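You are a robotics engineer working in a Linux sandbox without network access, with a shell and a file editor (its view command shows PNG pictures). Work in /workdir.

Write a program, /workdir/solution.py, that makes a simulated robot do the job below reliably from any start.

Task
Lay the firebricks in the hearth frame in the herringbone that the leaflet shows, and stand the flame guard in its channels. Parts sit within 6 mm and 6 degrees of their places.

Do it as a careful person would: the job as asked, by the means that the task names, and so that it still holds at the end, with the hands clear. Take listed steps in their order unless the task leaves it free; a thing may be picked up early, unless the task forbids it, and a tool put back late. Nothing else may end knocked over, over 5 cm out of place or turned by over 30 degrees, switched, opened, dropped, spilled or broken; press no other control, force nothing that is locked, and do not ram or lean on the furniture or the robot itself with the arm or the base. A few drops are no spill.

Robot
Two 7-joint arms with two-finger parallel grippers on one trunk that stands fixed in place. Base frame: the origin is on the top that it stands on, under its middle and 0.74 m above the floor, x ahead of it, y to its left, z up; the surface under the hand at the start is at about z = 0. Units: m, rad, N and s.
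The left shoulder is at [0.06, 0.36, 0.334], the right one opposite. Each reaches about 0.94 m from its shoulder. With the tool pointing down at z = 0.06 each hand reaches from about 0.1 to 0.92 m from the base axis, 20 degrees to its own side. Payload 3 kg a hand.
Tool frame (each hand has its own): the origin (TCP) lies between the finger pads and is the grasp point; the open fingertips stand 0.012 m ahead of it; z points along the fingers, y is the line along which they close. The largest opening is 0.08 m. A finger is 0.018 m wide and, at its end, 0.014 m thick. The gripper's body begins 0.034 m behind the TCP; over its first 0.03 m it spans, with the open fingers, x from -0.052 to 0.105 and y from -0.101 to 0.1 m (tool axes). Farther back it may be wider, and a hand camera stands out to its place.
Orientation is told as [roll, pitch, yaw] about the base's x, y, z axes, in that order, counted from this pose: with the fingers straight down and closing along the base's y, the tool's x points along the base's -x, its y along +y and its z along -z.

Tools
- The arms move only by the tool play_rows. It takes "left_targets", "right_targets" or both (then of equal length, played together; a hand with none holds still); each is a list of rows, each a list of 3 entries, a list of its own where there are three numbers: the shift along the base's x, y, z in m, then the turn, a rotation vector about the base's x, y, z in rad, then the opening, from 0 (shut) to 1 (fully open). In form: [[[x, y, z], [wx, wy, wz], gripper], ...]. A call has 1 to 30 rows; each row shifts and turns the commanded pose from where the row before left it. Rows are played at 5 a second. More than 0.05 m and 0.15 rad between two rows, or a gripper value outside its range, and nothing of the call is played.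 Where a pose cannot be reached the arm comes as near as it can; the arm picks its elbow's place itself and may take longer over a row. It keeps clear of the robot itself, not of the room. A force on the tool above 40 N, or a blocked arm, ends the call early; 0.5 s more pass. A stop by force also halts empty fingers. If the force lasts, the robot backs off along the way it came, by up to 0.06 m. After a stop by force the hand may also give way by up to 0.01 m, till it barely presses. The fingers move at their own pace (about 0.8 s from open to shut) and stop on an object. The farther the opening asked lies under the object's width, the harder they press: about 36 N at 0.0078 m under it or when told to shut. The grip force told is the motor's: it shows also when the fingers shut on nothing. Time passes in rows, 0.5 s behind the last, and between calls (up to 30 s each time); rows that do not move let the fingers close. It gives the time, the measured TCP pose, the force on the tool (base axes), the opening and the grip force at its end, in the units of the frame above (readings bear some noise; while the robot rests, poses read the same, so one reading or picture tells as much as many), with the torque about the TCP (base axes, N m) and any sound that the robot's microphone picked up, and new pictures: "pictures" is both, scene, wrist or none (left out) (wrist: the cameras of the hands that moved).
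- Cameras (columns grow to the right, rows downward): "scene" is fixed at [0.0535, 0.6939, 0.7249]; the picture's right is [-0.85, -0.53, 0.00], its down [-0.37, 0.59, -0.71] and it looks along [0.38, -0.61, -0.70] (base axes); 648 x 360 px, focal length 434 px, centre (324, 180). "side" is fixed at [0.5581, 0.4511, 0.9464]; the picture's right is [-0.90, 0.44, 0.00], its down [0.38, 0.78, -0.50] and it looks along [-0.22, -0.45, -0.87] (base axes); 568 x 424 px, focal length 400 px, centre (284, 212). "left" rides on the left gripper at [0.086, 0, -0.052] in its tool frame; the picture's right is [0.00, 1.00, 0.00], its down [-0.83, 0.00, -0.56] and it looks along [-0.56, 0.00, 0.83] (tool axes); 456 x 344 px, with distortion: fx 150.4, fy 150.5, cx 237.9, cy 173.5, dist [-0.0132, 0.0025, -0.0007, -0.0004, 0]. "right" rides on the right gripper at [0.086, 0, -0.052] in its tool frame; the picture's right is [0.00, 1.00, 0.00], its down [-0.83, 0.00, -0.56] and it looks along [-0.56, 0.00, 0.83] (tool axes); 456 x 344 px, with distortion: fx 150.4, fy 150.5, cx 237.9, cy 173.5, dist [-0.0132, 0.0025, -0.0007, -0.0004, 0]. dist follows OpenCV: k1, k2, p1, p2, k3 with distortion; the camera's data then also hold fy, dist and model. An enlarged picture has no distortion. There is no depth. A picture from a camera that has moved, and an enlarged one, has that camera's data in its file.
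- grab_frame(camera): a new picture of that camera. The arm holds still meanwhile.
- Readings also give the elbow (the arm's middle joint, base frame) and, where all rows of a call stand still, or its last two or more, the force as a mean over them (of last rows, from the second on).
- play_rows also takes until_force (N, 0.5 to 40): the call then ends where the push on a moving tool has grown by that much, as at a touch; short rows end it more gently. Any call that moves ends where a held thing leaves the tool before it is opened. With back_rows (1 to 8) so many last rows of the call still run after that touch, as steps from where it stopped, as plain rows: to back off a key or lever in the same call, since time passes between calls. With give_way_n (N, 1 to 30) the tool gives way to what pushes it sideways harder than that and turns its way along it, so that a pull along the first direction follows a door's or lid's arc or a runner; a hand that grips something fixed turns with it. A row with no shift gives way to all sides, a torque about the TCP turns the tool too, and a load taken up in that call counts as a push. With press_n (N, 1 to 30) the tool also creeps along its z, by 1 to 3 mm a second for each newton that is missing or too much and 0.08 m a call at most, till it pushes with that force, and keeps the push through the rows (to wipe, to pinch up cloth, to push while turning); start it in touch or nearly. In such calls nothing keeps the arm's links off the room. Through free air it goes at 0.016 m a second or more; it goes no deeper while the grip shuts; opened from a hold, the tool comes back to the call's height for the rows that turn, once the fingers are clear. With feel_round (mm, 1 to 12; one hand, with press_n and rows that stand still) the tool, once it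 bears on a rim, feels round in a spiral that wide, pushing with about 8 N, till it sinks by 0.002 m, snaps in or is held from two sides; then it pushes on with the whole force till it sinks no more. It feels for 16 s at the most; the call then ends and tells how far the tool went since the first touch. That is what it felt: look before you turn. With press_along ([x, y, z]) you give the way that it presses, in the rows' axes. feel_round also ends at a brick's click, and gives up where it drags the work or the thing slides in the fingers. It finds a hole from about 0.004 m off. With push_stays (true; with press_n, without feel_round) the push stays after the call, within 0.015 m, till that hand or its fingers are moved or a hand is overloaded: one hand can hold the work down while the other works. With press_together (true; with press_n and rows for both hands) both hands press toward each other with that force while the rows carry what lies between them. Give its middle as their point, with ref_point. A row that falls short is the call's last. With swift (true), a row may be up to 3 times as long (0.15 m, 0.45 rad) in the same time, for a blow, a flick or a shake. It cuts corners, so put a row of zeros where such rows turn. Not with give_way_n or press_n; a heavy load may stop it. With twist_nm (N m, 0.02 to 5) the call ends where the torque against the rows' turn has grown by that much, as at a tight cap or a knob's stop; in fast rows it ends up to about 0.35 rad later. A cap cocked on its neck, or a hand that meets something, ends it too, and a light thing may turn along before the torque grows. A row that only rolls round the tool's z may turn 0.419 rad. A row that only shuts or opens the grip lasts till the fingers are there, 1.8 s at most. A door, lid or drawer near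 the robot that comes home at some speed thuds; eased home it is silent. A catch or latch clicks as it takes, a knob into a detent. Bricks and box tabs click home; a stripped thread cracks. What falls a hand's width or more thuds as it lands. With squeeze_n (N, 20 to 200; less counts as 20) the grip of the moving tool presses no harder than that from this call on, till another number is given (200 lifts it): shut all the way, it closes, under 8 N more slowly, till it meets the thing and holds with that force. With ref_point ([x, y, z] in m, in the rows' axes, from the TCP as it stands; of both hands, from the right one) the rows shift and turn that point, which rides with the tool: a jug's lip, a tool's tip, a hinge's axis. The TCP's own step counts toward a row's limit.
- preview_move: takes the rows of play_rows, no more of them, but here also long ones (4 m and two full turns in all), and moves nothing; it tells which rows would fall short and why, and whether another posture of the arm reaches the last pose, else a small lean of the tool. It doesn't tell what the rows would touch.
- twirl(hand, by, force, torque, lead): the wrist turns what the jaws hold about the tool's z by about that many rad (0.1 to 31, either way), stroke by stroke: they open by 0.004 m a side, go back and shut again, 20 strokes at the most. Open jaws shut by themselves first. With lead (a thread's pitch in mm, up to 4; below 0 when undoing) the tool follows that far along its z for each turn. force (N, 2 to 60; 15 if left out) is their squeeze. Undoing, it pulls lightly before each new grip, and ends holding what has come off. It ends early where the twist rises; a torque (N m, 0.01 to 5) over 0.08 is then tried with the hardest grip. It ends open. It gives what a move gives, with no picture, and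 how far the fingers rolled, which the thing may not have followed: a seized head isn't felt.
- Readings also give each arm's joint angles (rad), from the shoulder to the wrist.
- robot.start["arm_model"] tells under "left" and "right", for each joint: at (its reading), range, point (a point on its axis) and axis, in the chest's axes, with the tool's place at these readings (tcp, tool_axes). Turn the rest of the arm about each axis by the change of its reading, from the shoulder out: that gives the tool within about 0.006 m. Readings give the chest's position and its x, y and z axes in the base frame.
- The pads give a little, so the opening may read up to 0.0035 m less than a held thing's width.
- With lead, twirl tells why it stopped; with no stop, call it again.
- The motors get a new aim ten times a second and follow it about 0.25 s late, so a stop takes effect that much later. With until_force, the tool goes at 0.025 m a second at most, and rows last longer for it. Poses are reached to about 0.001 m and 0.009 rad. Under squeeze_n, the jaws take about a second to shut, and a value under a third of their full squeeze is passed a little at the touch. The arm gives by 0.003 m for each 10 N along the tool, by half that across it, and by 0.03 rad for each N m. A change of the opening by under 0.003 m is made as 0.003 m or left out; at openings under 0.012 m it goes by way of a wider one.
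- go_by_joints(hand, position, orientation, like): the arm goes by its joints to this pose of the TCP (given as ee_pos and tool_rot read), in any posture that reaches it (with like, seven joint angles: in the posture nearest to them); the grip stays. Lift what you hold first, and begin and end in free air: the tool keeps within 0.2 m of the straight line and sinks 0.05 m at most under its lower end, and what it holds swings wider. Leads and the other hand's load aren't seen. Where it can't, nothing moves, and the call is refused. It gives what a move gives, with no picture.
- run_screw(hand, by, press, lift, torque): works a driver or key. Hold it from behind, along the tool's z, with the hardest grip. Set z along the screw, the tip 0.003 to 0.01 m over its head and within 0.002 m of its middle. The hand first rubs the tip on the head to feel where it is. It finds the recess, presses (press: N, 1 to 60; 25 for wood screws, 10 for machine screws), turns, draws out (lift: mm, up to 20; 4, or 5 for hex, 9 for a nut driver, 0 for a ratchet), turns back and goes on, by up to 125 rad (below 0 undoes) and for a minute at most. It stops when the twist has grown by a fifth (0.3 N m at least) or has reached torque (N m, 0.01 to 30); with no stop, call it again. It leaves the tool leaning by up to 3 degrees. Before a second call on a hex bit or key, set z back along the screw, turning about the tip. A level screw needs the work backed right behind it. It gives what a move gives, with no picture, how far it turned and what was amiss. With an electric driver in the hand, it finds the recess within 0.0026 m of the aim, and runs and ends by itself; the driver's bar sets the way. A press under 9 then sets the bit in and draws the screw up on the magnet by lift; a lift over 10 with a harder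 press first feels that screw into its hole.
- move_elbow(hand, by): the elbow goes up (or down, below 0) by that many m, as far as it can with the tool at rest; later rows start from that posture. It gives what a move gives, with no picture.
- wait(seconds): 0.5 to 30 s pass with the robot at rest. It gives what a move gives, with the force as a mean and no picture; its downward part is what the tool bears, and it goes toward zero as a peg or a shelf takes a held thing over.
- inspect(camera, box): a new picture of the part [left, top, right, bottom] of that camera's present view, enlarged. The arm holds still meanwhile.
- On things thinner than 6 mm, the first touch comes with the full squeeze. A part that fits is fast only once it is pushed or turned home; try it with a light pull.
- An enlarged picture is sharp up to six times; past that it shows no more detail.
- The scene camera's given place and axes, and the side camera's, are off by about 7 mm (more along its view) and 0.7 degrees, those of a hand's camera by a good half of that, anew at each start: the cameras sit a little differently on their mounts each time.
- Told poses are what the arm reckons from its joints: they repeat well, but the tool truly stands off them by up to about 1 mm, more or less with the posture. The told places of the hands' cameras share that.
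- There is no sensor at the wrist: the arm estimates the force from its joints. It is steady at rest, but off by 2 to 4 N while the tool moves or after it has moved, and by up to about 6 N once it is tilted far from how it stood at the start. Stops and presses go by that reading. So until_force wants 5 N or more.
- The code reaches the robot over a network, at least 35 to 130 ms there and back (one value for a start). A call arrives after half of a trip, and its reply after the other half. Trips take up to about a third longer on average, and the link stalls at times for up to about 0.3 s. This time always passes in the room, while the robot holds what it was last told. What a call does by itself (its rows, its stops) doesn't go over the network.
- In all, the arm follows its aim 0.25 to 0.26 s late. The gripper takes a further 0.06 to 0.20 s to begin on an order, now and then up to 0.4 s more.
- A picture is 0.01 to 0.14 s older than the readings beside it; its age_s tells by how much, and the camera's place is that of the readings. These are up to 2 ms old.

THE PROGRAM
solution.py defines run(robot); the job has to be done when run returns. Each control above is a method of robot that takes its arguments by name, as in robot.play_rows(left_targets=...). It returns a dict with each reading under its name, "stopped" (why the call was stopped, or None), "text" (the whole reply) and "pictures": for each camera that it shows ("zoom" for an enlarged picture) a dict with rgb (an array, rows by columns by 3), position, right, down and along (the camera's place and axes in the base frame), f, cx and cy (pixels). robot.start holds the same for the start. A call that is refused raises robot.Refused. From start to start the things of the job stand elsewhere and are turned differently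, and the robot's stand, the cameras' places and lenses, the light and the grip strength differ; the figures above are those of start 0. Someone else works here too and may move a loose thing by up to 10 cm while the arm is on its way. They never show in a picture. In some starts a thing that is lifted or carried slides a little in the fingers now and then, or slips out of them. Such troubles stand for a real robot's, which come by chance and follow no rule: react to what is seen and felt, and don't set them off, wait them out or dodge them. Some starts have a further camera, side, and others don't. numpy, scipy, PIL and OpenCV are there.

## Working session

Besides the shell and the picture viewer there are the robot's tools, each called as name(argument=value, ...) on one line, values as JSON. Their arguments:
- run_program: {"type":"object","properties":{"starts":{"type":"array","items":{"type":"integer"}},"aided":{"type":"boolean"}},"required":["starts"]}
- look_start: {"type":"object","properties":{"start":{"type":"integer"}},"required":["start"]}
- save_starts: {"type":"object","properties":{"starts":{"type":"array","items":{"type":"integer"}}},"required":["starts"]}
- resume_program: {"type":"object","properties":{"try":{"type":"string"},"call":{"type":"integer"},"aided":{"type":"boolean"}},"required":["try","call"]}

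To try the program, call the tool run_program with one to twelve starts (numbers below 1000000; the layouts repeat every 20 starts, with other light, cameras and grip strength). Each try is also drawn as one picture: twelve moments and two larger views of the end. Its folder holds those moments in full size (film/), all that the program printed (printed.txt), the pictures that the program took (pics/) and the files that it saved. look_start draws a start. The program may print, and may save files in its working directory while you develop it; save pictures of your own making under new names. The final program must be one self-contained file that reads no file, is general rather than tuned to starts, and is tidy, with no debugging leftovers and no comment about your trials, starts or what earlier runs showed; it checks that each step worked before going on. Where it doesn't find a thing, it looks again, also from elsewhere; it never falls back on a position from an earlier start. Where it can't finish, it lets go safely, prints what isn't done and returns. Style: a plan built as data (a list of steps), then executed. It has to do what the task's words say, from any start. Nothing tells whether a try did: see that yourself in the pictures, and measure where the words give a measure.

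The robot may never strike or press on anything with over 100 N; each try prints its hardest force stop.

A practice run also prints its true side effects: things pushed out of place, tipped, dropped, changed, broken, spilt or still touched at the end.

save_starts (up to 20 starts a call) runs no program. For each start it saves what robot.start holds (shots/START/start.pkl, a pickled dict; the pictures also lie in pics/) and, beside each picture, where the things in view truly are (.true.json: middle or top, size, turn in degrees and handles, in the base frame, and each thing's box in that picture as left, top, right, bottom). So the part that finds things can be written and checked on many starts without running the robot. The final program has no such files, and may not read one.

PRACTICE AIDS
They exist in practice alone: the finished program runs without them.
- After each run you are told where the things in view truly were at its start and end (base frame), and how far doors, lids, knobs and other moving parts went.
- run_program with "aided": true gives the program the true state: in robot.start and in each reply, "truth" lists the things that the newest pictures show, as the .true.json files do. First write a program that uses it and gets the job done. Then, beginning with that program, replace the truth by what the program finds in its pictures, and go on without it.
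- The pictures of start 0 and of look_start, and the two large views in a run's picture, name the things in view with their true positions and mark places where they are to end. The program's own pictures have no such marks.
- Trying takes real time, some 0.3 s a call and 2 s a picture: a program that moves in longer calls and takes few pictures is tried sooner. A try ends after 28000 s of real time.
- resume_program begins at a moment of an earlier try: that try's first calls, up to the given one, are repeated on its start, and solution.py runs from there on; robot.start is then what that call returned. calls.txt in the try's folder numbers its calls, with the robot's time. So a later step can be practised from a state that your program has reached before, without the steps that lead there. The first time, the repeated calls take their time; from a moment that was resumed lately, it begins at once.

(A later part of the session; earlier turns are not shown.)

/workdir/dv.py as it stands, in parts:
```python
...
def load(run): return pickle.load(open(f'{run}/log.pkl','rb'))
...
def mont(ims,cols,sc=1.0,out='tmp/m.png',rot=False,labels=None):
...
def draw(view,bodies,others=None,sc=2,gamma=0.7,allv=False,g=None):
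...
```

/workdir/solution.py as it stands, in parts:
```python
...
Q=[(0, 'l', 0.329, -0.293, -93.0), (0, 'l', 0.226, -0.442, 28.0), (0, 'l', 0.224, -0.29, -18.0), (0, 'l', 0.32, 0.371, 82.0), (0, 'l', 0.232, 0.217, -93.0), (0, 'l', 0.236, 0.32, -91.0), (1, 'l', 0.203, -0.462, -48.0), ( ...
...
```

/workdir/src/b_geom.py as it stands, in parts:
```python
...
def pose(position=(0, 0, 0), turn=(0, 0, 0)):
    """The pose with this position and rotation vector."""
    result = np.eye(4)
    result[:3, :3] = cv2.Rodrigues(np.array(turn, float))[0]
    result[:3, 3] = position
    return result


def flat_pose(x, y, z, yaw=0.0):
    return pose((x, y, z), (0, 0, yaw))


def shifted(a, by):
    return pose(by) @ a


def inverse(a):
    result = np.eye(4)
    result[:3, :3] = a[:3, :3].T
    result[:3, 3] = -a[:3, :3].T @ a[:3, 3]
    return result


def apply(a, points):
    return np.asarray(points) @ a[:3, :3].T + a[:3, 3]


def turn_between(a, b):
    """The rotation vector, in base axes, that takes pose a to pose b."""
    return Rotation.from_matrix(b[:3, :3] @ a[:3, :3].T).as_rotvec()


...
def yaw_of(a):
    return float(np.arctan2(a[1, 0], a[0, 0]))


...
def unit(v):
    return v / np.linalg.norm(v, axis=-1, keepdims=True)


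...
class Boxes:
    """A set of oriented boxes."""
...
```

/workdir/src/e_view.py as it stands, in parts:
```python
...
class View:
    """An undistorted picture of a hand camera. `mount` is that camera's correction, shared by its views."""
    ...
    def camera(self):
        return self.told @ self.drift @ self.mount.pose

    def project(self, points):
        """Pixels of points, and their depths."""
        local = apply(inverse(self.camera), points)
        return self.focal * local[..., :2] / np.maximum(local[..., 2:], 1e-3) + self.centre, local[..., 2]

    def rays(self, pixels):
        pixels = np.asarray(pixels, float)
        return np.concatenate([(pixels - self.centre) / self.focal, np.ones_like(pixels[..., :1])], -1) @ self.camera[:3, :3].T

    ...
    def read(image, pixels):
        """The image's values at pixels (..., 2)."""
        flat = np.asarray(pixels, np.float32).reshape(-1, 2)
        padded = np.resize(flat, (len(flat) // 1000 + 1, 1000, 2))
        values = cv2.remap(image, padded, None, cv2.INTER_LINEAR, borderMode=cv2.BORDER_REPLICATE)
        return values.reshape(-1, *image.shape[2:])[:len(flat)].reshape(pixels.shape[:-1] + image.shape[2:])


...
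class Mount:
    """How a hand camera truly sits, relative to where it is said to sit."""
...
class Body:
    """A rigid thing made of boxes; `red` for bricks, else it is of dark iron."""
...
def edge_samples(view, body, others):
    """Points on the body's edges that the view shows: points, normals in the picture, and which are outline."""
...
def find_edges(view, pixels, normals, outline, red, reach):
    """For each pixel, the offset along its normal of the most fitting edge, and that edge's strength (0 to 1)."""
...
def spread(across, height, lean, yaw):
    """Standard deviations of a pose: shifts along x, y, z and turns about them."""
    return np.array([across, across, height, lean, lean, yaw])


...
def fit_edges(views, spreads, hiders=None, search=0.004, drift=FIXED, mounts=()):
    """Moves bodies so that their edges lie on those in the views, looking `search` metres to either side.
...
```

```bash
cd /workdir; cat src/c_arm.py src/e_view.py
```

```text
# ---------------------------------------------------------------------------------- the arms

FINGERTIP = 0.012
MAX_OPENING = 0.08
HAND_BODY = Boxes.spanning((-0.021, 0.021, -0.101, 0.101, -0.060, -0.034), (-0.031, 0.031, -0.103, 0.103, -0.105, -0.060),
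                           (-0.052, -0.028, -0.022, 0.022, -0.090, -0.040), (0.030, 0.080, -0.012, 0.012, -0.105, -0.060),
                           (0.072, 0.112, -0.022, 0.022, -0.088, -0.044))


def finger_boxes(opening):
    """The pads and the shanks of the fingers, in the tool frame."""
    y = opening / 2
    return Boxes.spanning(*[span for s in (-1, 1) for span in (
        (-0.009, 0.009, s * y, s * (y + 0.014), -0.009, FINGERTIP),
        (-0.011, 0.011, s * (y + 0.003), s * (y + 0.027), -0.034, -0.009))])


def spin(axis, angles):
    """Rotation matrices about one axis."""
    cross = np.cross(np.eye(3), axis)
    angles = np.asarray(angles)[..., None, None]
    return np.eye(3) + np.sin(angles) * cross + (1 - np.cos(angles)) * (cross @ cross)


def angle_about(axis, a, b):
    """The turn about the axis that takes vectors a to vectors b."""
    a, b = a - (a @ axis)[..., None] * axis, b - (b @ axis)[..., None] * axis
    return np.arctan2(np.cross(a, b) @ axis, (a * b).sum(-1))


def two_turns(first, second, a, b, sign):
    """Angles about two perpendicular axes with spin(first) spin(second) a = b; NaN where there are none."""
    rest = (a * a).sum(-1) - (b @ first) ** 2 - (a @ second) ** 2
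    rest = sign * np.sqrt(np.where(rest >= 0, rest, np.nan))
    middle = (b @ first)[..., None] * first + (a @ second)[..., None] * second + rest[..., None] * np.cross(first, second)
    return angle_about(first, middle, b), angle_about(second, a, middle)


class Arm:
    """Kinematics of one arm with a spherical shoulder, and its links as strings of balls."""

    def __init__(self, model, chest):
        self.rest = np.array(model["at"])
        self.low, self.high = np.array(model["range"]).T
        self.points = apply(chest, model["point"])
        self.axes = unit(np.array(model["axis"]) @ chest[:3, :3].T)
        tool = pose(model["tcp"])
        tool[:3, :3] = Rotation.from_matrix(np.array(model["tool_axes"]).T).as_matrix()
        self.tool = chest @ tool
        self.shoulder = self.points[0]
        self.links, self.centres, self.radii = self._balls()

    def _balls(self):
        shoulder, _, upper, elbow, wrist, _, flange = self.points
        axes, ahead = self.axes, self.tool[:3, 2]
        forearm = axes[4] * np.sign(axes[4] @ (wrist - elbow))
        root = wrist - forearm * (forearm @ (wrist - elbow))
        side = axes[5] * np.sign(axes[5, 1])
        head = flange + ahead * (ahead @ (wrist - flange))
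        tcp, across, camera = self.tool[:3, 3], self.tool[:3, 1], self.tool[:3, 0]
        strings = [(0, shoulder - 0.30 * UP, shoulder - 0.22 * UP, 0.075, 3), (0, shoulder - 0.18 * UP, shoulder - 0.06 * UP, 0.062, 4),
                   (1, shoulder - 0.07 * axes[1], shoulder + 0.07 * axes[1], 0.062, 3),
                   (2, shoulder + 0.25 * (upper - shoulder), shoulder + 0.8 * (upper - shoulder), 0.064, 4),
                   (3, elbow - 0.055 * axes[3], elbow + 0.055 * axes[3], 0.062, 3),
                   (4, root + 0.06 * forearm, root + 0.17 * forearm, 0.062, 3),
                   (5, root + 0.22 * forearm + 0.05 * side, wrist + 0.075 * side, 0.045, 4),
                   (6, wrist, head - 0.01 * ahead, 0.058, 3), (7, head + 0.05 * ahead, head + 0.085 * ahead, 0.052, 2),
                   (8, tcp - 0.068 * ahead - 0.075 * across, tcp - 0.068 * ahead + 0.075 * across, 0.04, 5),
                   (8, tcp - 0.066 * ahead - 0.03 * camera, tcp - 0.066 * ahead + 0.09 * camera, 0.03, 4),
                   (8, tcp - 0.008 * ahead - 0.04 * across, tcp - 0.008 * ahead + 0.04 * across, 0.02, 3)]
        balls = [(link, a + t * (b - a), radius) for link, a, b, radius, count in strings for t in np.linspace(0, 1, count)]
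        return (np.array(column) for column in zip(*balls))

    def _motions(self, joints):
        """How each link has moved from the rest posture: (..., link, 4, 4)."""
        motion = np.broadcast_to(np.eye(4), joints.shape[:-1] + (4, 4))
        motions = [motion]
        for k in range(7):
            step = np.array(motions[0])
            step[..., :3, :3] = spin(self.axes[k], joints[..., k] - self.rest[k])
            step[..., :3, 3] = self.points[k] - step[..., :3, :3] @ self.points[k]
            motion = motion @ step
            motions.append(motion)
        return np.stack(motions + [motion], -3)

    def forward(self, joints):
        return self._motions(np.asarray(joints))[..., 7, :, :] @ self.tool

    def balls(self, joints):
        motions = self._motions(np.asarray(joints))[..., self.links, :, :]
        return (motions[..., :3, :3] @ self.centres[..., None])[..., 0] + motions[..., :3, 3]

    def postures(self, target, margin=0.06):
        """The joint angles that reach the target: (branch, angle of the last joint, 7), NaN where none do."""
        axes, shoulder, elbow, wrist, flange = self.axes, *self.points[[0, 3, 4, 6]]
        last = np.linspace(self.low[6] + margin, self.high[6] - margin, 72) - self.rest[6]
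        whole = target @ inverse(self.tool)
        undo = spin(axes[6], -last)
        turn = whole[:3, :3] @ undo
        reach = apply(whole, undo @ (wrist - flange) + flange) - shoulder
        fore, back = (v - (v @ axes[3]) * axes[3] for v in (wrist - elbow, shoulder - elbow))
        cosine = (fore @ fore + back @ back - (reach ** 2).sum(-1)) / (2 * np.linalg.norm(fore) * np.linalg.norm(back))
        folded = angle_about(axes[3], fore, back)
        bend = folded - np.sign(folded) * np.arccos(np.where(np.abs(cosine) <= 1, cosine, np.nan))
        bent = spin(axes[3], bend)
        seen_from_forearm = (wrist - elbow) + (elbow - shoulder) @ bent
        seen_from_hand = (reach[:, None] @ turn)[:, 0]
        branches = []
        for wrist_sign, shoulder_sign in itertools.product((1, -1), repeat=2):
            fifth, sixth = two_turns(axes[4], axes[5], seen_from_hand, seen_from_forearm, wrist_sign)
            inner = turn @ spin(axes[5], -sixth) @ spin(axes[4], -fifth) @ bent.swapaxes(1, 2)
            first, second = two_turns(axes[0], axes[1], axes[2], inner @ axes[2], shoulder_sign)
            third = angle_about(axes[2], axes[1], spin(axes[1], -second) @ spin(axes[0], -first) @ inner @ axes[1])
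            branches.append(np.stack([first, second, third, bend, fifth, sixth, last], -1))
        middle = (self.low + self.high) / 2
        joints = middle + wrap(np.array(branches) + self.rest - middle)
        joints[~((joints >= self.low + margin - 1e-6) & (joints <= self.high - margin + 1e-6)).all(-1)] = np.nan
        return joints

    def own_gap(self, joints, balls):
        """The gap between the arm's outer links and its own base and upper arm."""
        inner, outer = self.links <= 2, (self.links >= 5) & (self.links <= 7)
        gaps = (np.linalg.norm(balls[..., inner, None, :] - balls[..., None, outer, :], axis=-1)
                - self.radii[inner, None] - self.radii[outer]).min((-1, -2))
        tool = self.forward(joints)
        local = (balls[..., inner, :] - tool[..., None, :3, 3]) @ tool[..., :3, :3]
        return np.minimum(gaps, (HAND_BODY.distance_to(local) - self.radii[inner]).min(-1))

    def gap_to_balls(self, joints, balls, centres, radii):
        """The gap between this arm and the balls of the other one."""
        links = self.links <= 7
        gaps = (np.linalg.norm(balls[..., links, None, :] - centres, axis=-1) - self.radii[links, None] - radii).min((-1, -2))
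        tool = self.forward(joints)
        local = (centres - tool[..., None, :3, 3]) @ tool[..., :3, :3]
        return np.minimum(gaps, (HAND_BODY.distance_to(local) - radii).min(-1))


# ---------------------------------------------------------------------------------- pictures and edge fits

RED_LEVEL = 0.17
PALM = Boxes.spanning((-0.028, 0.028, -0.11, 0.11, -0.12, -0.032))
EDGES = [(k, (k + 1) % 3, (k + 2) % 3, s, t) for k in range(3) for s in (-1, 1) for t in (-1, 1)]


def camera_pose(picture):
    told = pose(picture["position"])
    told[:3, :3] = Rotation.from_matrix(np.array([picture["right"], picture["down"], picture["along"]]).T).as_matrix()
    return told


class View:
    """An undistorted picture of a hand camera. `mount` is that camera's correction, shared by its views."""

    def __init__(self, picture, mount, tool, opening):
        self.told, self.mount, self.tool = camera_pose(picture), mount, tool
        self.drift = np.eye(4)
        self.focal, self.centre = picture["f"], np.array([picture["cx"], picture["cy"]]) - 0.5
        self.rgb = cv2.GaussianBlur(np.asarray(picture["rgb"], np.float32), (0, 0), 0.7)
        log = np.log(cv2.GaussianBlur(self.rgb, (0, 0), 0.7) + 12)
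        self.redness = log[..., 0] - 1.55 * log[..., 1] + 0.55 * log[..., 2]
        self.grey = self.rgb.mean(2)
        self.size = np.array(self.grey.shape[::-1])
        self.hand = (finger_boxes(opening).grown(0.0015) + PALM).at(tool)

    @property
    def camera(self):
        return self.told @ self.drift @ self.mount.pose

    def project(self, points):
        """Pixels of points, and their depths."""
        local = apply(inverse(self.camera), points)
        return self.focal * local[..., :2] / np.maximum(local[..., 2:], 1e-3) + self.centre, local[..., 2]

    def rays(self, pixels):
        pixels = np.asarray(pixels, float)
        return np.concatenate([(pixels - self.centre) / self.focal, np.ones_like(pixels[..., :1])], -1) @ self.camera[:3, :3].T

    def shows(self, points, border=2.0, hiders=None):
        """Which points lie in the picture and are not behind the hand or the hiders."""
        pixels, depth = self.project(points)
        inside = (depth > 0.02) & ((pixels >= border) & (pixels <= self.size - 1 - border)).all(-1)
        inside[inside] = ~(self.hand + (hiders or Boxes())).hide(points[inside], self.camera[:3, 3])
        return inside

    @staticmethod
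    def read(image, pixels):
        """The image's values at pixels (..., 2)."""
        flat = np.asarray(pixels, np.float32).reshape(-1, 2)
        padded = np.resize(flat, (len(flat) // 1000 + 1, 1000, 2))
        values = cv2.remap(image, padded, None, cv2.INTER_LINEAR, borderMode=cv2.BORDER_REPLICATE)
        return values.reshape(-1, *image.shape[2:])[:len(flat)].reshape(pixels.shape[:-1] + image.shape[2:])


@dataclass(eq=False)
class Mount:
    """How a hand camera truly sits, relative to where it is said to sit."""
    pose: np.ndarray = field(default_factory=lambda: np.eye(4))


@dataclass(eq=False)
class Body:
    """A rigid thing made of boxes; `red` for bricks, else it is of dark iron."""
    shape: Boxes
    pose: np.ndarray
    red: bool = True
    match: float = 0.0
    seen: int = 0

    @property
    def boxes(self):
        return self.shape.at(self.pose)

    @property
    def half(self):
        return self.shape.halves[0]

    @property
    def position(self):
        return self.pose[:3, 3]


def edge_samples(view, body, others):
    """Points on the body's edges that the view shows: points, normals in the picture, and which are outline."""
    eye, points, along, outward, outline = view.camera[:3, 3], [], [], [], []
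    boxes = body.boxes
    for a, half in zip(boxes.poses, boxes.halves):
        for k, i, j, s, t in EDGES:
            middle = a[:3, 3] + s * half[i] * a[:3, i] + t * half[j] * a[:3, j]
            faces = sorted((s * a[:3, i], t * a[:3, j]), key=lambda normal: (normal @ (eye - middle) <= 0, -normal[2]))
            facing = [normal @ unit(eye - middle) for normal in faces]
            if facing[0] <= 0 or (facing[1] > 0 and (not body.red or min(facing) < 0.1)):
                continue
            count = int(min(40, 2 * half[k] * view.focal / np.linalg.norm(eye - middle) / 5))
            if count >= 2:
                points.append(middle + np.linspace(-1, 1, count + 2)[1:-1, None] * half[k] * a[:3, k])
                along += [a[:3, k]] * count
                outward += [faces[1]] * count
                outline += [facing[1] <= 0] * count
    if not points:
        return np.zeros((0, 3)), np.zeros((0, 2)), np.zeros(0, bool)
    points, outline = np.concatenate(points), np.array(outline)
    pixels, depth = view.project(points)
    normals = unit(view.project(points + 1e-4 * np.array(along))[0] - pixels + 1e-12)[:, ::-1] * (1, -1)
    normals *= np.sign(((view.project(points + 1e-4 * np.array(outward))[0] - pixels) * normals).sum(1))[:, None]
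    keep = view.shows(points + 0.0003 * unit(eye - points), 4, others + boxes.grown(-0.0002))
    beside = eye + view.rays(pixels + 2.5 * normals) * depth[:, None]
    keep &= ~view.hand.hide(beside, eye)
    if not body.red:
        keep &= ~(boxes + others).hide(eye + 1.6 * (beside - eye), eye)
    return points[keep], normals[keep], outline[keep]


def find_edges(view, pixels, normals, outline, red, reach):
    """For each pixel, the offset along its normal of the most fitting edge, and that edge's strength (0 to 1)."""
    step, flank = 0.5, 6
    offsets = np.arange(-np.ceil(reach) - 3.5, np.ceil(reach) + 3.51, step)
    lines = pixels[:, None] + offsets[:, None] * normals[:, None]
    strips = lines + np.array([-1.5, 0, 1.5])[:, None, None, None] * (normals[:, ::-1] * (1, -1))[:, None]
    rgb, redness = view.read(view.rgb, strips).mean(0), view.read(view.redness, strips).mean(0)
    slope = np.gradient(rgb, step, axis=1)
    steep = np.linalg.norm(slope, axis=2)
    inner, outer = (np.clip((np.roll(redness, n, 1) - RED_LEVEL) / 0.12 + 0.5, 0, 1) for n in (flank, -flank))
    contrast = steep / (np.maximum(np.roll(rgb, flank, 1), np.roll(rgb, -flank, 1)).mean(2) + 20)
    darker = slope.sum(2) < 0
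    if red:
        against_other = inner * (1 - outer) * np.minimum(contrast / 0.04, 1) * (0.8 + np.minimum(contrast, 0.4) / 2)
        against_red = inner * np.minimum(contrast / 0.15, 1) * np.where(darker, 1.0, 0.7)
        score = np.where(outline[:, None], np.maximum(against_other, 0.55 * against_red), 0.8 * against_red * outer)
    else:
        score = ~darker * (1 - inner) * np.minimum(contrast / 0.3, 1)
    peak = (steep >= np.roll(steep, 1, 1)) & (steep > np.roll(steep, -1, 1)) & (np.abs(offsets) <= reach)
    best = (peak * score * np.exp(-0.7 * (offsets / reach) ** 2)).argmax(1).clip(1, len(offsets) - 2)
    rows = np.arange(len(pixels))
    before, at, after = (steep[rows, best + n] for n in (-1, 0, 1))
    fine = 0.5 * (before - after) / np.minimum(before - 2 * at + after, -1e-6)
    return offsets[best] + step * fine.clip(-1, 1), (peak * score)[rows, best]


def spread(across, height, lean, yaw):
    """Standard deviations of a pose: shifts along x, y, z and turns about them."""
    return np.array([across, across, height, lean, lean, yaw])


FIXED = spread(1e-5, 1e-5, 1e-4, 1e-4)
ARM_ERROR = spread(0.0004, 0.0004, 0.001, 0.001)
MOUNT_ERROR = spread(0.004, 0.004, 0.01, 0.01)


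def fit_edges(views, spreads, hiders=None, search=0.004, drift=FIXED, mounts=()):
    """Moves bodies so that their edges lie on those in the views, looking `search` metres to either side.

    `spreads` gives each body's uncertainty before the fit, `drift` that of each view's pose;
    `mounts` are fitted along. Sets each body's `match`, the share of its edges that were found.
    """
    bodies = list(spreads)
    parts = bodies + list(views) + list(mounts)
    prior = 1 / np.concatenate([*spreads.values(), *[drift] * len(views), *[MOUNT_ERROR] * len(mounts)]) ** 2
    moved = np.zeros(len(prior))
    for share in (1.0, 0.7, 0.45, 0.25, 0.12, 0.0):
        rows, misses, weights, owners, scales = [], [], [], [], []
        for view, body in itertools.product(views, bodies):
            others = sum((b.boxes for b in bodies if b is not body), hiders or Boxes())
            points, normals, outline = edge_samples(view, body, others)
            if not len(points):
                continue
            pixels, depth = view.project(points)
            reach = float(np.clip(share * search * view.focal / np.median(depth), 2.5, 40))
            miss, strength = find_edges(view, pixels, normals, outline, body.red, reach)
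            camera = view.camera
            pull = np.c_[normals * view.focal, -((pixels - view.centre) * normals).sum(1)] / depth[:, None]
            row = np.zeros((len(points), len(parts), 6))
            in_base = pull @ camera[:3, :3].T
            row[:, parts.index(body)] = np.c_[in_base, np.cross(points - body.position, in_base)]
            for part in (view, view.mount):
                if part in parts:
                    row[:, parts.index(part)] = -np.c_[pull, np.cross(apply(inverse(camera), points), pull)]
            rows.append(row.reshape(len(points), -1))
            misses.append(miss)
            weights.append(strength)
            owners.append(np.full(len(points), parts.index(body)))
            scales.append(np.full(len(points), 0.3 * reach))
        if not rows:
            for body in bodies:
                body.match, body.seen = 0.0, 0
            return
        rows, misses, weights, owners, scales = map(np.concatenate, (rows, misses, weights, owners, scales))
        change = np.zeros(len(prior))
        for loosen in (3.0, 2.0, 1.4, 1.0, 1.0):
            trust = weights / (1 + ((misses - rows @ change) / (loosen * scales)) ** 2) ** 1.5 / 1.2 ** 2
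            change = np.linalg.solve(rows.T @ (trust[:, None] * rows) + np.diag(prior), rows.T @ (trust * misses) - prior * moved)
        moved += change
        for part, (shift, turn) in zip(parts, change.reshape(-1, 2, 3)):
            if isinstance(part, Body):
                part.pose = pose(part.position + shift, turn) @ pose(-part.position) @ part.pose
            elif isinstance(part, View):
                part.drift = part.drift @ pose(shift, turn)
            else:
                part.pose = part.pose @ pose(shift, turn)
    found = (np.abs(misses - rows @ change) < 1.6) & (weights > 0.2)
    for index, body in enumerate(bodies):
        body.seen = int((owners == index).sum())
        body.match = float(found[owners == index].mean()) if body.seen else 0.0
```

```bash
cd /workdir; cat tmp/t4.py lib0.py dv.py; cat shots/0/*.true.json 2>/dev/null | head -c 1500; ls shots/0 shots/0/pics
```

```text
import sys; sys.path.insert(0,'.')
from dv import *
for f in ('a_head','b_geom','c_arm','e_view'): exec(open(f'src/{f}.py').read())
np.set_printoptions(precision=2,suppress=True,linewidth=200)
import time
L=load('runs/006_start0'); TR=pickle.load(open('truth20.pkl','rb'))[0]
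mount=Mount(); V=[]; W=[]
def undist(p):
    K=np.array([[p['f'],0,p['cx']-.5],[0,p['fy'],p['cy']-.5],[0,0,1]]); K2=K.copy(); K2[1,1]=p['f']
    return dict(p,rgb=cv2.undistort(p['rgb'],K,p['dist'],None,K2))
for t,r in L:
    if t in('fv','gv'):
        T=pose(r['left_ee_pos']); T[:3,:3]=Rotation.from_euler('xyz',r['left_tool_rot']).as_matrix(); T=T@FINGERS_DOWN
        W.append(View(undist(r['pictures']['left']),mount,T,0.08))
    if t in('fz','gz'): V.append(View(r['pictures']['zoom'],mount,T,0.08))
fr=Body(Boxes.spanning((-.1265,.1265,-.1015,.1225,0,.004),(-.1295,.1295,-.1045,.1045,.0145,.0155),(-.1275,.1275,-.1025,.1025,.004,.012)),flat_pose(0.294,-0.054,0,np.radians(-101))@pose((0,-0.009,0)),red=False)
B=[Body(Boxes([np.eye(4)],[np.array(t['size'])/2]),flat_pose(*t['centre'],np.radians(t['yaw']))) for t in TR if t['name'].endswith('firebrick') and t['tilt']==0]
sp={b:spread(0.002,0.0005,0.002,0.02) for b in B}; sp[fr]=spread(0.003,0.0005,0.002,0.02)
for s in (0.008,0.003):
    t=time.time(); fit_edges(W,sp,search=s,drift=ARM_ERROR,mounts=[mount]); print(time.time()-t)
    print(mount.pose[:3,3]*1000,np.degrees(turn_between(np.eye(4),mount.pose)))
for b in B+[fr]: print(b.position*1000,np.degrees(yaw_of(b.pose)).round(1),round(b.match,2),b.seen)
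for w in W: print(w.drift[:3,3]*1000,turn_between(np.eye(4),w.drift)*1000)
pickle.dump((mount.pose,fr.pose,[w.drift for w in W]),open('tmp/cal.pkl','wb'))
mont([draw(w,B+[fr],g=globals()) for w in W[:4]],2,rot=True)
import numpy as np, pickle, time
from scipy.spatial.transform import Rotation as Rot
class B:
    def __init__(s,robot):
        s.r=robot; s.st=dict(robot.start); s.log=[('start',dict(robot.start))]
    def save(s):
        pickle.dump(s.log,open('log.pkl','wb'))
    def pose(s,h):
        return np.array(s.st[h+'_ee_pos']),Rot.from_euler('xyz',s.st[h+'_tool_rot'])
    def rows(s,h,p,rpy,g,n=None,step=0.04):
        p0,R0=s.pose(h); dp=np.array(p)-p0; w=(Rot.from_euler('xyz',rpy)*R0.inv()).as_rotvec()
        n=n or int(max(np.linalg.norm(dp)/step,np.linalg.norm(w)/0.14))+1
        return [[list(dp/n),list(w/n),g]]*n
    def go(s,h,p,rpy=(0,0,0),g=1.0,tag='go',step=0.04,**k):
        rows=s.rows(h,p,rpy,g,step=step)
        for i in range(0,len(rows),28):
            r=s.r.play_rows(**{h+'_targets':rows[i:i+28]+[[[0,0,0],[0,0,0],g]]},**k); s.st.update(r)
        P(h,np.round(p,4),np.round(rpy,3),'->',r[h+'_ee_pos'],r[h+'_tool_rot'],r['stopped'],r['clock'],r[h+'_joint angles'],r[h+'_wrist_force'],r[h+'_opening'])
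        s.log.append((tag,r))
        return r
    def zoom(s,h,box,tag='zoom'):
        z=s.r.inspect(camera=h,box=[int(v) for v in box]); z=dict(z); z['hand']=h; z['pose']=(s.st.get(h+'_ee_pos'),s.st.get(h+'_tool_rot'))
        s.log.append((tag,z)); return z
    def zoom_at(s,h,P,half,tag='zoom'):
        p,R=s.pose(h); T=R.as_matrix()@np.diag([-1,1,-1.]); c=p+T@[0.086,0,-0.052]
        A=np.array([[0,1,0],[-0.8266,0,-0.5628],[-0.5628,0,0.8266]])@T.T
        q=A@(np.array(P)-c); u=238+150*q[0]/q[2]; v=173+150*q[1]/q[2]; w=min(220,max(38,150*half/q[2]))
        u=np.clip(u,w,456-w); v=np.clip(v,.755*w,344-.755*w)
        return s.zoom(h,[u-w,v-.755*w,u+w,v+.755*w],tag)
def P(*a):
    print(*a,file=open('out.txt','a'))
import pickle,glob,cv2,numpy as np
def load(run): return pickle.load(open(f'{run}/log.pkl','rb'))
def pics(log,tag): return [p for t,r in log if t==tag for p in r.get('pictures',{}).values()]
def mont(ims,cols,sc=1.0,out='tmp/m.png',rot=False,labels=None):
    o=[]
    for k,i in enumerate(ims):
        if i.ndim==2: i=np.dstack([i]*3)
        i=np.clip(i,0,255).astype(np.uint8)[...,::-1]
        if rot: i=i[::-1,::-1]
        i=cv2.resize(np.ascontiguousarray(i),None,fx=sc,fy=sc,interpolation=cv2.INTER_CUBIC if sc>1 else cv2.INTER_AREA)
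        if labels: cv2.putText(i,str(labels[k]),(3,12),0,0.45,(0,255,255),1)
        o.append(i)
    H=max(i.shape[0] for i in o);W=max(i.shape[1] for i in o)
    M=np.zeros(((len(o)+cols-1)//cols*H,cols*W,3),np.uint8)
    for k,i in enumerate(o): M[k//cols*H:k//cols*H+i.shape[0],k%cols*W:k%cols*W+i.shape[1]]=i
    cv2.imwrite(out,M)
def draw(view,bodies,others=None,sc=2,gamma=0.7,allv=False,g=None):
    im=cv2.resize((255*(view.rgb/255)**gamma).astype(np.uint8),None,fx=sc,fy=sc,interpolation=cv2.INTER_CUBIC)
    for b in bodies:
        oth=sum((o.boxes for o in bodies if o is not b),others or g['Boxes']())
        if allv:
            P=[]
            for a,h in zip(b.boxes.poses,b.boxes.halves):
                for k,i,j,s,t in g['EDGES']:
                    P.append(a[:3,3]+s*h[i]*a[:3,i]+t*h[j]*a[:3,j]+np.linspace(-1,1,max(3,int(h[k]*2/0.0015)))[:,None]*h[k]*a[:3,k])
            P=np.concatenate(P); P=P[view.shows(P,0,oth+b.boxes.grown(-0.0001))]; o=np.ones(len(P),bool)
        else: P,n,o=g['edge_samples'](view,b,oth)
        for u,oo in zip(view.project(P)[0],o):
            cv2.circle(im,tuple(np.round(((u+0.5)*sc-0.5)*8).astype(int).tolist()),6,(0,255,0) if oo else (0,200,255),-1,cv2.LINE_AA,3)
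    return im
shots/0:
pics
start.pkl

shots/0/pics:
000_left.json
000_left.png
000_left.true.json
000_right.json
000_right.png
000_right.true.json
000_scene.json
000_scene.png
000_scene.true.json
000_side.json
000_side.png
000_side.true.json
```

```bash
cd /workdir; cat > tmp/t5.py <<'E'
import sys; sys.path.insert(0,'.')
from dv import *
for f in ('a_head','b_geom','c_arm','e_view'): exec(open(f'src/{f}.py').read())
np.set_printoptions(precision=2,suppress=True,linewidth=200)
import time
L=load('runs/006_start0'); TR=pickle.load(open('truth20.pkl','rb'))[0]
for t in TR: print(t['name'],t['centre'],t['size'],t['yaw'],t['tilt'])
mount=Mount(); V=[]; W=[]
def undist(p):
    K=np.array([[p['f'],0,p['cx']-.5],[0,p['fy'],p['cy']-.5],[0,0,1]]); K2=K.copy(); K2[1,1]=p['f']
    return dict(p,rgb=cv2.undistort(p['rgb'],K,p['dist'],None,K2))
for t,r in L:
    if t in('fv','gv'):
        T=pose(r['left_ee_pos']); T[:3,:3]=Rotation.from_euler('xyz',r['left_tool_rot']).as_matrix(); T=T@FINGERS_DOWN
        W.append(View(undist(r['pictures']['left']),mount,T,0.08)); print(t,r['left_ee_pos'],r['left_tool_rot'])
    if t in('fz','gz'): V.append(View(r['pictures']['zoom'],mount,T,0.08))
B=[Body(Boxes([np.eye(4)],[np.array(t['size'])/2]),flat_pose(*t['centre'],np.radians(t['yaw']))) for t in TR if t['name'].endswith('firebrick') and t['tilt']==0]
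B0=[b.pose.copy() for b in B]
sp={b:spread(0.002,0.0005,0.002,0.02) for b in B}
for s in (0.008,0.003):
    t=time.time(); fit_edges(W,sp,search=s,drift=ARM_ERROR,mounts=[mount]); print(time.time()-t)
    print(mount.pose[:3,3]*1000,np.degrees(turn_between(np.eye(4),mount.pose)))
for b,b0 in zip(B,B0): print(b.position*1000,(b.position-b0[:3,3])*1000,np.degrees(yaw_of(b.pose)).round(1),round(b.match,2),b.seen)
for w in W: print(w.drift[:3,3]*1000,turn_between(np.eye(4),w.drift)*1000)
mont([draw(w,B,g=globals()) for w in W[:4]],2,rot=True)
E
python tmp/t5.py
```

```text
hearth frame [0.294, -0.054, 0.015] [0.259, 0.227, 0.03] -101.0 0
long firebrick [0.346, -0.499, 0.018] [0.099, 0.049, 0.022] 86.0 8
square firebrick [0.442, -0.398, 0.019] [0.049, 0.049, 0.022] 72.0 0
long firebrick [0.329, -0.293, 0.019] [0.099, 0.049, 0.022] -93.0 0
square firebrick [0.447, -0.285, 0.019] [0.049, 0.049, 0.022] -30.0 0
long firebrick [0.226, -0.442, 0.019] [0.099, 0.049, 0.022] 28.0 0
long firebrick [0.224, -0.29, 0.019] [0.099, 0.049, 0.022] -18.0 0
long firebrick [0.32, 0.371, 0.019] [0.099, 0.049, 0.022] 82.0 0
long firebrick [0.497, 0.264, 0.019] [0.099, 0.049, 0.022] -173.0 0
long firebrick [0.232, 0.217, 0.019] [0.099, 0.049, 0.022] -93.0 0
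square firebrick [0.368, 0.25, 0.019] [0.049, 0.049, 0.022] -135.0 0
square firebrick [0.437, 0.373, 0.019] [0.049, 0.049, 0.022] -152.0 0
long firebrick [0.236, 0.32, 0.019] [0.099, 0.049, 0.022] -91.0 0
flame guard [0.49, -0.368, 0.038] [0.22, 0.003, 0.06] -93.0 0
firebrick hearth leaflet [0.646, -0.067, 0.133] [0.42, 0.193, 0.265] -91.0 0
parts board [0.351, 0.277, 0.004] [0.26, 0.32, 0.008] -93.0 0
fv [0.42, -0.0404, 0.2002] [0.003, 0.452, 0.002]
fv [0.36, 0.0007, 0.1206] [-0.006, 0.302, 0.0]
fv [0.4002, -0.1199, 0.1194] [0.004, 0.296, -0.801]
fv [0.3594, 0.0004, 0.1193] [-0.005, 0.302, 0.798]
fv [0.4302, 0.0201, 0.0996] [0.002, 0.601, 0.001]
fv [0.4199, -0.1708, 0.1004] [0.004, 0.601, 0.003]
fv [0.38, -0.0396, 0.0604] [-0.004, -0.002, 0.0]
gv [0.4497, -0.2796, 0.14] [-0.009, 0.201, -0.007]
gv [0.4699, -0.2696, 0.1405] [-0.002, 0.0, -1.396]
0.4897639751434326
[ 0.46 -1.62  6.61] [-0.06  0.21 -0.29]
0.49164390563964844
[ 0.53 -1.55  6.08] [-0.05  0.24 -0.29]
[ 442.7  -398.72   18.74] [ 0.7  -0.72 -0.26] 72.4 0.91 126
[ 329.38 -293.17   19.  ] [ 0.38 -0.17  0.  ] -93.3 0.95 251
[ 447.92 -284.72   18.94] [ 0.92  0.28 -0.06] -29.6 0.97 189
[ 224.98 -444.56   19.08] [-1.02 -2.56  0.08] 28.2 0.98 63
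[ 222.36 -290.68   18.45] [-1.64 -0.68 -0.55] -18.0 0.98 133
[319.66 373.38  19.2 ] [-0.34  2.38  0.2 ] 81.9 1.0 4
[497.89 266.68  19.07] [0.89 2.68 0.07] -172.9 0.96 82
[231.16 220.06  18.87] [-0.84  3.06 -0.13] -93.2 0.94 128
[368.   253.08  18.93] [-0.    3.08 -0.07] -134.7 0.95 63
[436.32 375.54  19.21] [-0.68  2.54  0.21] -152.0 1.0 4
[234.91 322.27  19.2 ] [-1.09  2.27  0.2 ] -90.7 0.96 23
[ 0.09 -0.2  -0.19] [ 0.42 -0.01 -0.06]
[ 0.1  -0.12  0.13] [ 0.05  0.76 -0.08]
[ 0.13 -0.02 -0.16] [-0.1  -0.12 -0.23]
[-0.13  0.09  0.07] [-0.11 -0.14  0.27]
[-0.05  0.1   0.59] [-0.22 -0.03  0.18]
[ 0.02 -0.47 -0.21] [0.46 0.19 0.65]
[ 0.1  -0.26  0.46] [ 0.56  0.18 -0.02]
[-0.61  0.31 -0.39] [-0.25 -0.89 -0.3 ]
[ 0.35  0.56 -0.23] [-0.83  0.1  -0.47]
```

```bash
cd /workdir; cat start0/pics/000_left.json; echo; cat > tmp/t6.py <<'E'
exec(open('tmp/t5.py').read().split("B0=")[0].replace('print(','(lambda *a:0)('))
from scipy.optimize import least_squares
B0=[b.pose.copy() for b in B]
sp={b:spread(0.002,0.0005,0.002,0.02) for b in B}
for s in (0.008,0.003): fit_edges(W,sp,search=s,drift=ARM_ERROR,mounts=[mount])
# collect edge observations
obs=[]
for k,w in enumerate(W):
    for j,b in enumerate(B):
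        P,n,o=edge_samples(w,b,sum((x.boxes for x in B if x is not b),Boxes()))
        if not len(P): continue
        px,d=w.project(P); m,s=find_edges(w,px,n,o,True,2.5)
        ok=(s>0.3)&(np.abs(m)<1.5)
        obs.append((k,j,apply(inverse(b.pose),P)[ok],(px+m[:,None]*n)[ok],n[ok],o[ok]))
def res(x,free):
    M=pose(x[:3]*1e-3,x[3:6]*1e-2); r=[]
    for k,j,P,px,n,o in obs:
        w=W[k]; bb=x[10+3*j:13+3*j]; Pw=apply(shifted(B0[j],(bb[0]*1e-3,bb[1]*1e-3,0))@pose(turn=(0,0,bb[2]*1e-2)),P)
        dd=x[10+3*len(B)+6*k:][:6]
        q=apply(inverse(w.told@pose(dd[:3]*1e-3,dd[3:]*1e-3)@M),Pw); u=q[:,:2]/q[:,2:]
        u=u*(1+x[6]*1e-2)*(1+x[7]*1e-2*(u**2).sum(1))[:,None]
        r.append((((w.focal*u+w.centre+x[8:10]-px)*n).sum(1)+x[-1]*o)/0.6)
    pr=np.r_[x[6:10]/free,x[10:10+3*len(B)]/np.tile([0.3,0.3,0.5],len(B)),x[10+3*len(B):-1]/np.tile([.4,.4,.4,1,1,1],len(W))]
    return np.r_[np.concatenate(r),pr]
for free in ([1e-3]*4,[5,1e-3,1e-3,1e-3],[5,5,1e-3,1e-3],[5,5,5,5]):
    s=least_squares(res,np.zeros(11+3*len(B)+6*len(W)),args=(np.array(free),))
    print(round(s.cost),s.x[:10],'bias',s.x[-1]); print('  b',s.x[10:10+3*len(B)].reshape(-1,3)[:,:2].T.ravel()); print('  drift rms',s.x[10+3*len(B):-1].reshape(-1,6).std(0))
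E
python tmp/t6.py
```

```text
{"position": [0.5052, 0.2126, 0.324], "right": [-0.0005, 1.0, -0.0011], "down": [0.8266, 0.001, 0.5628], "along": [0.5628, -0.0006, -0.8266], "f": 150.4, "cx": 237.9, "cy": 173.5, "fy": 150.5, "dist": [-0.0132, 0.0025, -0.0007, -0.0004, 0], "model": "radial", "age_s": 0.039}
200 [-0.44 -1.87  7.21 -0.13  0.43 -0.46  0.   -0.   -0.    0.  ] bias -0.5811320021467402
  b [-0.28  0.5   0.18 -0.15 -0.11  0.02 -0.    0.02  0.04 -0.06  0.03  0.31 -0.04  0.38 -0.54  0.03 -0.03 -0.11  0.41  0.11  0.13  0.1 ]
  drift rms [0.14 0.32 0.16 0.36 0.37 0.42]
197 [-0.43 -2.09  6.06 -0.23  0.43 -0.46  0.62 -0.    0.    0.  ] bias -0.5502499102293291
  b [-0.26  0.45  0.19 -0.11 -0.16  0.02  0.   -0.    0.03 -0.05  0.05  0.31 -0.04  0.38 -0.5   0.05 -0.05 -0.12  0.42  0.09  0.11  0.11]
  drift rms [0.16 0.33 0.24 0.5  0.41 0.41]
195 [-0.51 -2.09  6.35 -0.23  0.45 -0.45  0.62 -0.09  0.    0.  ] bias -0.5445455749269359
  b [-0.27  0.49  0.17 -0.15 -0.13  0.02  0.02  0.02  0.04 -0.06  0.01  0.33 -0.    0.4  -0.6   0.07 -0.03 -0.13  0.36  0.02  0.14  0.14]
  drift rms [0.14 0.33 0.25 0.5  0.45 0.41]
193 [-0.35 -1.6   6.13 -0.28  0.47 -0.45  0.7  -0.09  0.16  0.47] bias -0.5438213766517156
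  b [-0.29  0.5   0.16 -0.17 -0.12  0.01 -0.01  0.03  0.03 -0.07  0.01  0.28 -0.03  0.36 -0.52  0.07 -0.03 -0.09  0.36  0.03  0.15  0.14]
  drift rms [0.16 0.32 0.27 0.62 0.47 0.43]
```

```bash
cd /workdir; cat >> tmp/t6.py <<'E'
x=least_squares(res,np.zeros(11+3*len(B)+6*len(W)),args=(np.array([1e-3]*4),)).x
pickle.dump((pose(x[:3]*1e-3,x[3:6]*1e-2),[pose(d[:3]*1e-3,d[3:]*1e-3) for d in x[10+3*len(B):-1].reshape(-1,6)]),open('tmp/cal.pkl','wb'))
E
python tmp/t6.py >/dev/null; cat > tmp/t7.py <<'E'
import sys; sys.path.insert(0,'.')
from dv import *
for f in ('a_head','b_geom','c_arm','e_view'): exec(open(f'src/{f}.py').read())
np.set_printoptions(precision=2,suppress=True,linewidth=200)
L=load('runs/006_start0'); M,D=pickle.load(open('tmp/cal.pkl','rb'))
mount=Mount(M); V=[]; k=-1
for t,r in L:
    if t in('fv','gv'):
        k+=1;T=pose(r['left_ee_pos']); T[:3,:3]=Rotation.from_euler('xyz',r['left_tool_rot']).as_matrix(); T=T@FINGERS_DOWN
    if t in('fz','gz'): V.append(View(r['pictures']['zoom'],mount,T,0.08)); V[-1].drift=D[k]; V[-1].k=k
F0=flat_pose(0.294,-0.054,0,np.radians(-101))@pose((0,-0.009,0))
if __name__=='__main__':
    print([(v.k,int(v.focal)) for v in V])
    mont([255*(v.rgb/255)**0.55 for v in V[4:16]],4,0.8,rot=True,labels=range(4,16))
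E
python tmp/t7.py
```

```text
[(0, 897), (0, 892), (0, 878), (0, 887), (1, 897), (1, 880), (1, 874), (1, 883), (2, 880), (2, 897), (2, 879), (2, 882), (3, 893), (3, 880), (3, 878), (3, 889), (4, 895), (4, 878), (4, 886), (4, 883), (5, 870), (5, 898), (5, 879), (5, 890), (6, 888), (6, 877), (6, 303), (6, 153), (7, 899), (7, 880), (8, 899), (8, 889)]
```

View /workdir/tmp/m.png

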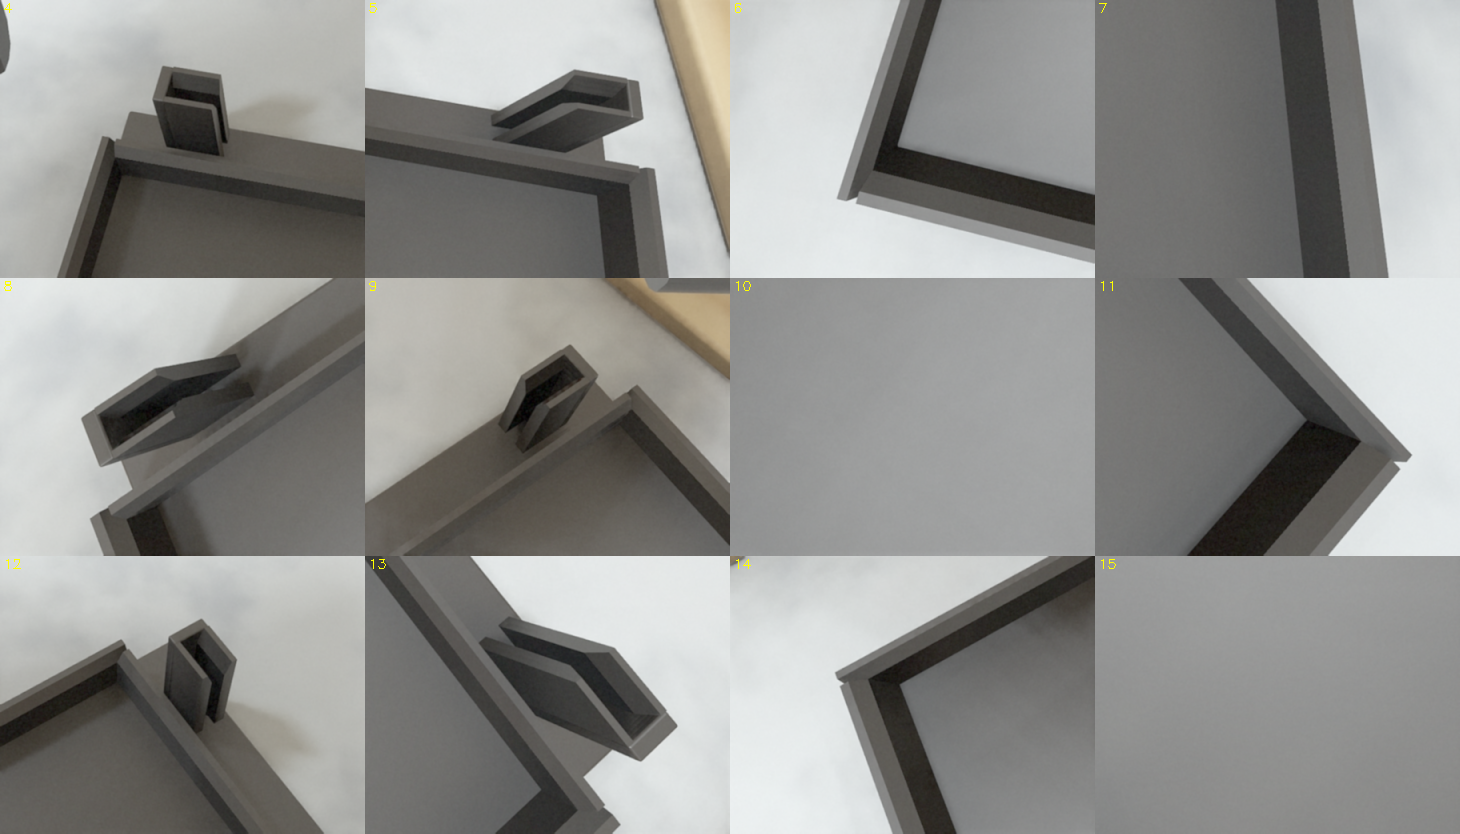

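```bash
cd /workdir; cat > tmp/t8.py <<'E'
__name__='x'
exec(open('tmp/t7.py').read())
import cv2
def big(i,box=None,sc=2.5):
    v=V[i]; im=(255*(v.rgb/255)**0.5).astype(np.uint8)
    x0,y0,x1,y1=box; im=cv2.resize(im[y0:y1,x0:x1],None,fx=sc,fy=sc,interpolation=cv2.INTER_CUBIC)
    for x in range((x0//20+1)*20,x1,20):
        X=int((x-x0+.5)*sc); cv2.line(im,(X,0),(X,6),(255,0,0),1); cv2.putText(im,str(x),(X-10,17),0,0.35,(255,0,0),1)
        for y in range((y0//20+1)*20,y1,20): cv2.circle(im,(X,int((y-y0+.5)*sc)),1,(255,0,0),-1)
    for y in range((y0//20+1)*20,y1,20):
        Y=int((y-y0+.5)*sc); cv2.putText(im,str(y),(0,Y+4),0,0.35,(255,0,0),1)
    return im
if 1:
    mont([big(6,(180,40,400,220)),big(14,(170,110,390,290)),big(11,(40,40,260,220)),big(5,(60,90,320,270))],2)
E
python tmp/t8.py
```

```text
(no output)
```

View /workdir/tmp/m.png

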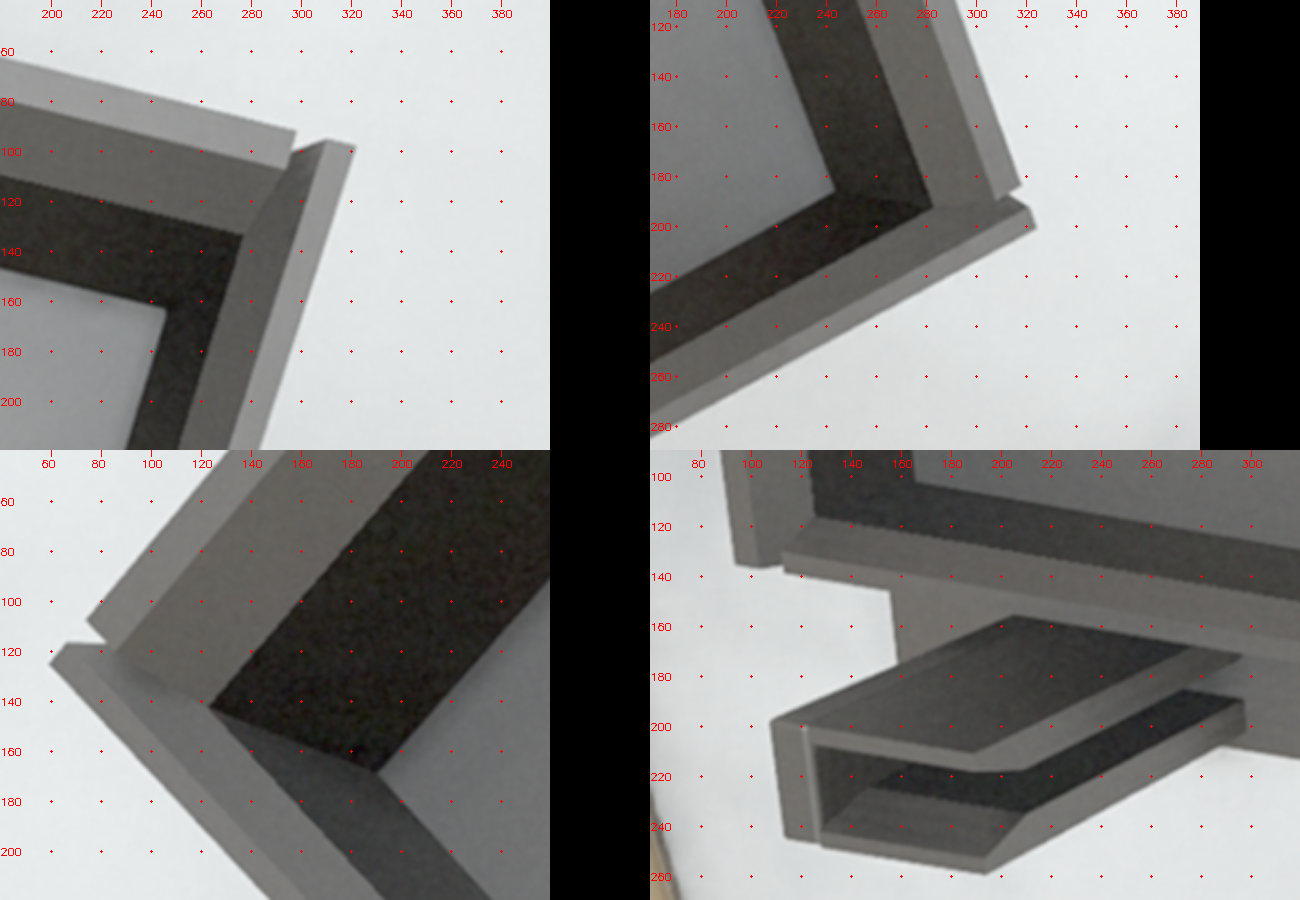

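```bash
cd /workdir; cat > tmp/t9.py <<'E'
__name__='x'
exec(open('tmp/t7.py').read())
def tri(*o):
    A=0;b=0
    for i,u in o:
        v=V[i]; d=unit(v.rays(u)); c=v.camera[:3,3]; Q=np.eye(3)-np.outer(d,d); A=A+Q; b=b+Q@c
    p=np.linalg.solve(A,b); return apply(inverse(F0),p)*1000,[np.linalg.norm(V[i].project(p)[0]-u).round(1) for i,u in o]
def onz(i,u,z):
    v=V[i]; d=v.rays(u); c=v.camera[:3,3]; return apply(inverse(F0),c+d*(z-c[2])/d[2])*1000
for n,a,b in [('floor',(245.9,163.1),(243.9,185.5)),('wall',(276.3,133.9),(282.7,191.9)),('sideout',(321.9,98.3),(323.9,200.7)),('sidein',(310.3,95.5),(320.7,192.3)),('frontout',(297.9,91.9),(317.9,183.9)),('frontin',(294.7,107.5),(308.7,188.7))]:
    print(n,tri((6,a),(14,b)))
f=lambda X,Y,x0,y0:(X/2.5+x0-.5,Y/2.5+y0-.5)
print(onz(11,f(377,773-450,40,40),0.004),onz(11,f(208,708-450,40,40),0.012),onz(11,f(50,664-450,40,40),0.016),onz(11,f(86,620-450,40,40),0.016))
g=lambda X,Y:f(X-650,Y-450,60,90)
print('floor',onz(5,g(915,482),0.004),'wall',onz(5,g(815,517),0.012),'backout',onz(5,g(783,572),0.016),'side',onz(5,g(737,564),0.016))
for q in [(771,720),(786,837),(985,874),(974,752),(814,746),(822,846),(974,769),(985,858)]: print(q,onz(5,g(*q),0.030))
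for q in [(1243,654),(1245,699),(1184,688),(1245,735),(890,591)]: print(q,onz(5,g(*q),0.004))
E
python tmp/t9.py
```

```text
floor (array([-124.74, -101.26,    4.88]), [np.float64(0.4), np.float64(0.3)])
wall (array([-124.87, -101.4 ,   13.36]), [np.float64(0.2), np.float64(0.2)])
sideout (array([-129.07, -105.57,   16.22]), [np.float64(0.4), np.float64(0.3)])
sidein (array([-127.18, -105.64,   16.08]), [np.float64(0.4), np.float64(0.3)])
frontout (array([-124.87, -105.32,   16.6 ]), [np.float64(0.8), np.float64(0.6)])
frontin (array([-125.37, -103.9 ,   15.89]), [np.float64(0.6), np.float64(0.4)])
[ 126.57 -100.68    4.  ] [ 127.2  -101.54   12.  ] [ 130.55 -104.62   16.  ] [ 126.58 -104.67   16.  ]
floor [125.67 101.31   4.  ] wall [126.62 101.84  12.  ] backout [125.7  105.17  16.  ] side [129.44 105.19  16.  ]
(771, 720) [113.44 109.78  30.  ]
(786, 837) [113.37 120.33  30.  ]
(985, 874) [ 97.86 120.6   30.  ]
(974, 752) [ 97.85 109.47  30.  ]
(814, 746) [110.32 111.46  30.  ]
(822, 846) [110.6 120.6  30. ]
(974, 769) [ 97.98 111.02  30.  ]
(985, 858) [ 97.75 119.09  30.  ]
(1243, 654) [ 97.72 112.65   4.  ]
(1245, 699) [ 97.74 117.24   4.  ]
(1184, 688) [103.19 117.22   4.  ]
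(1245, 735) [ 97.91 120.99   4.  ]
(890, 591) [128.83 112.63   4.  ]
```

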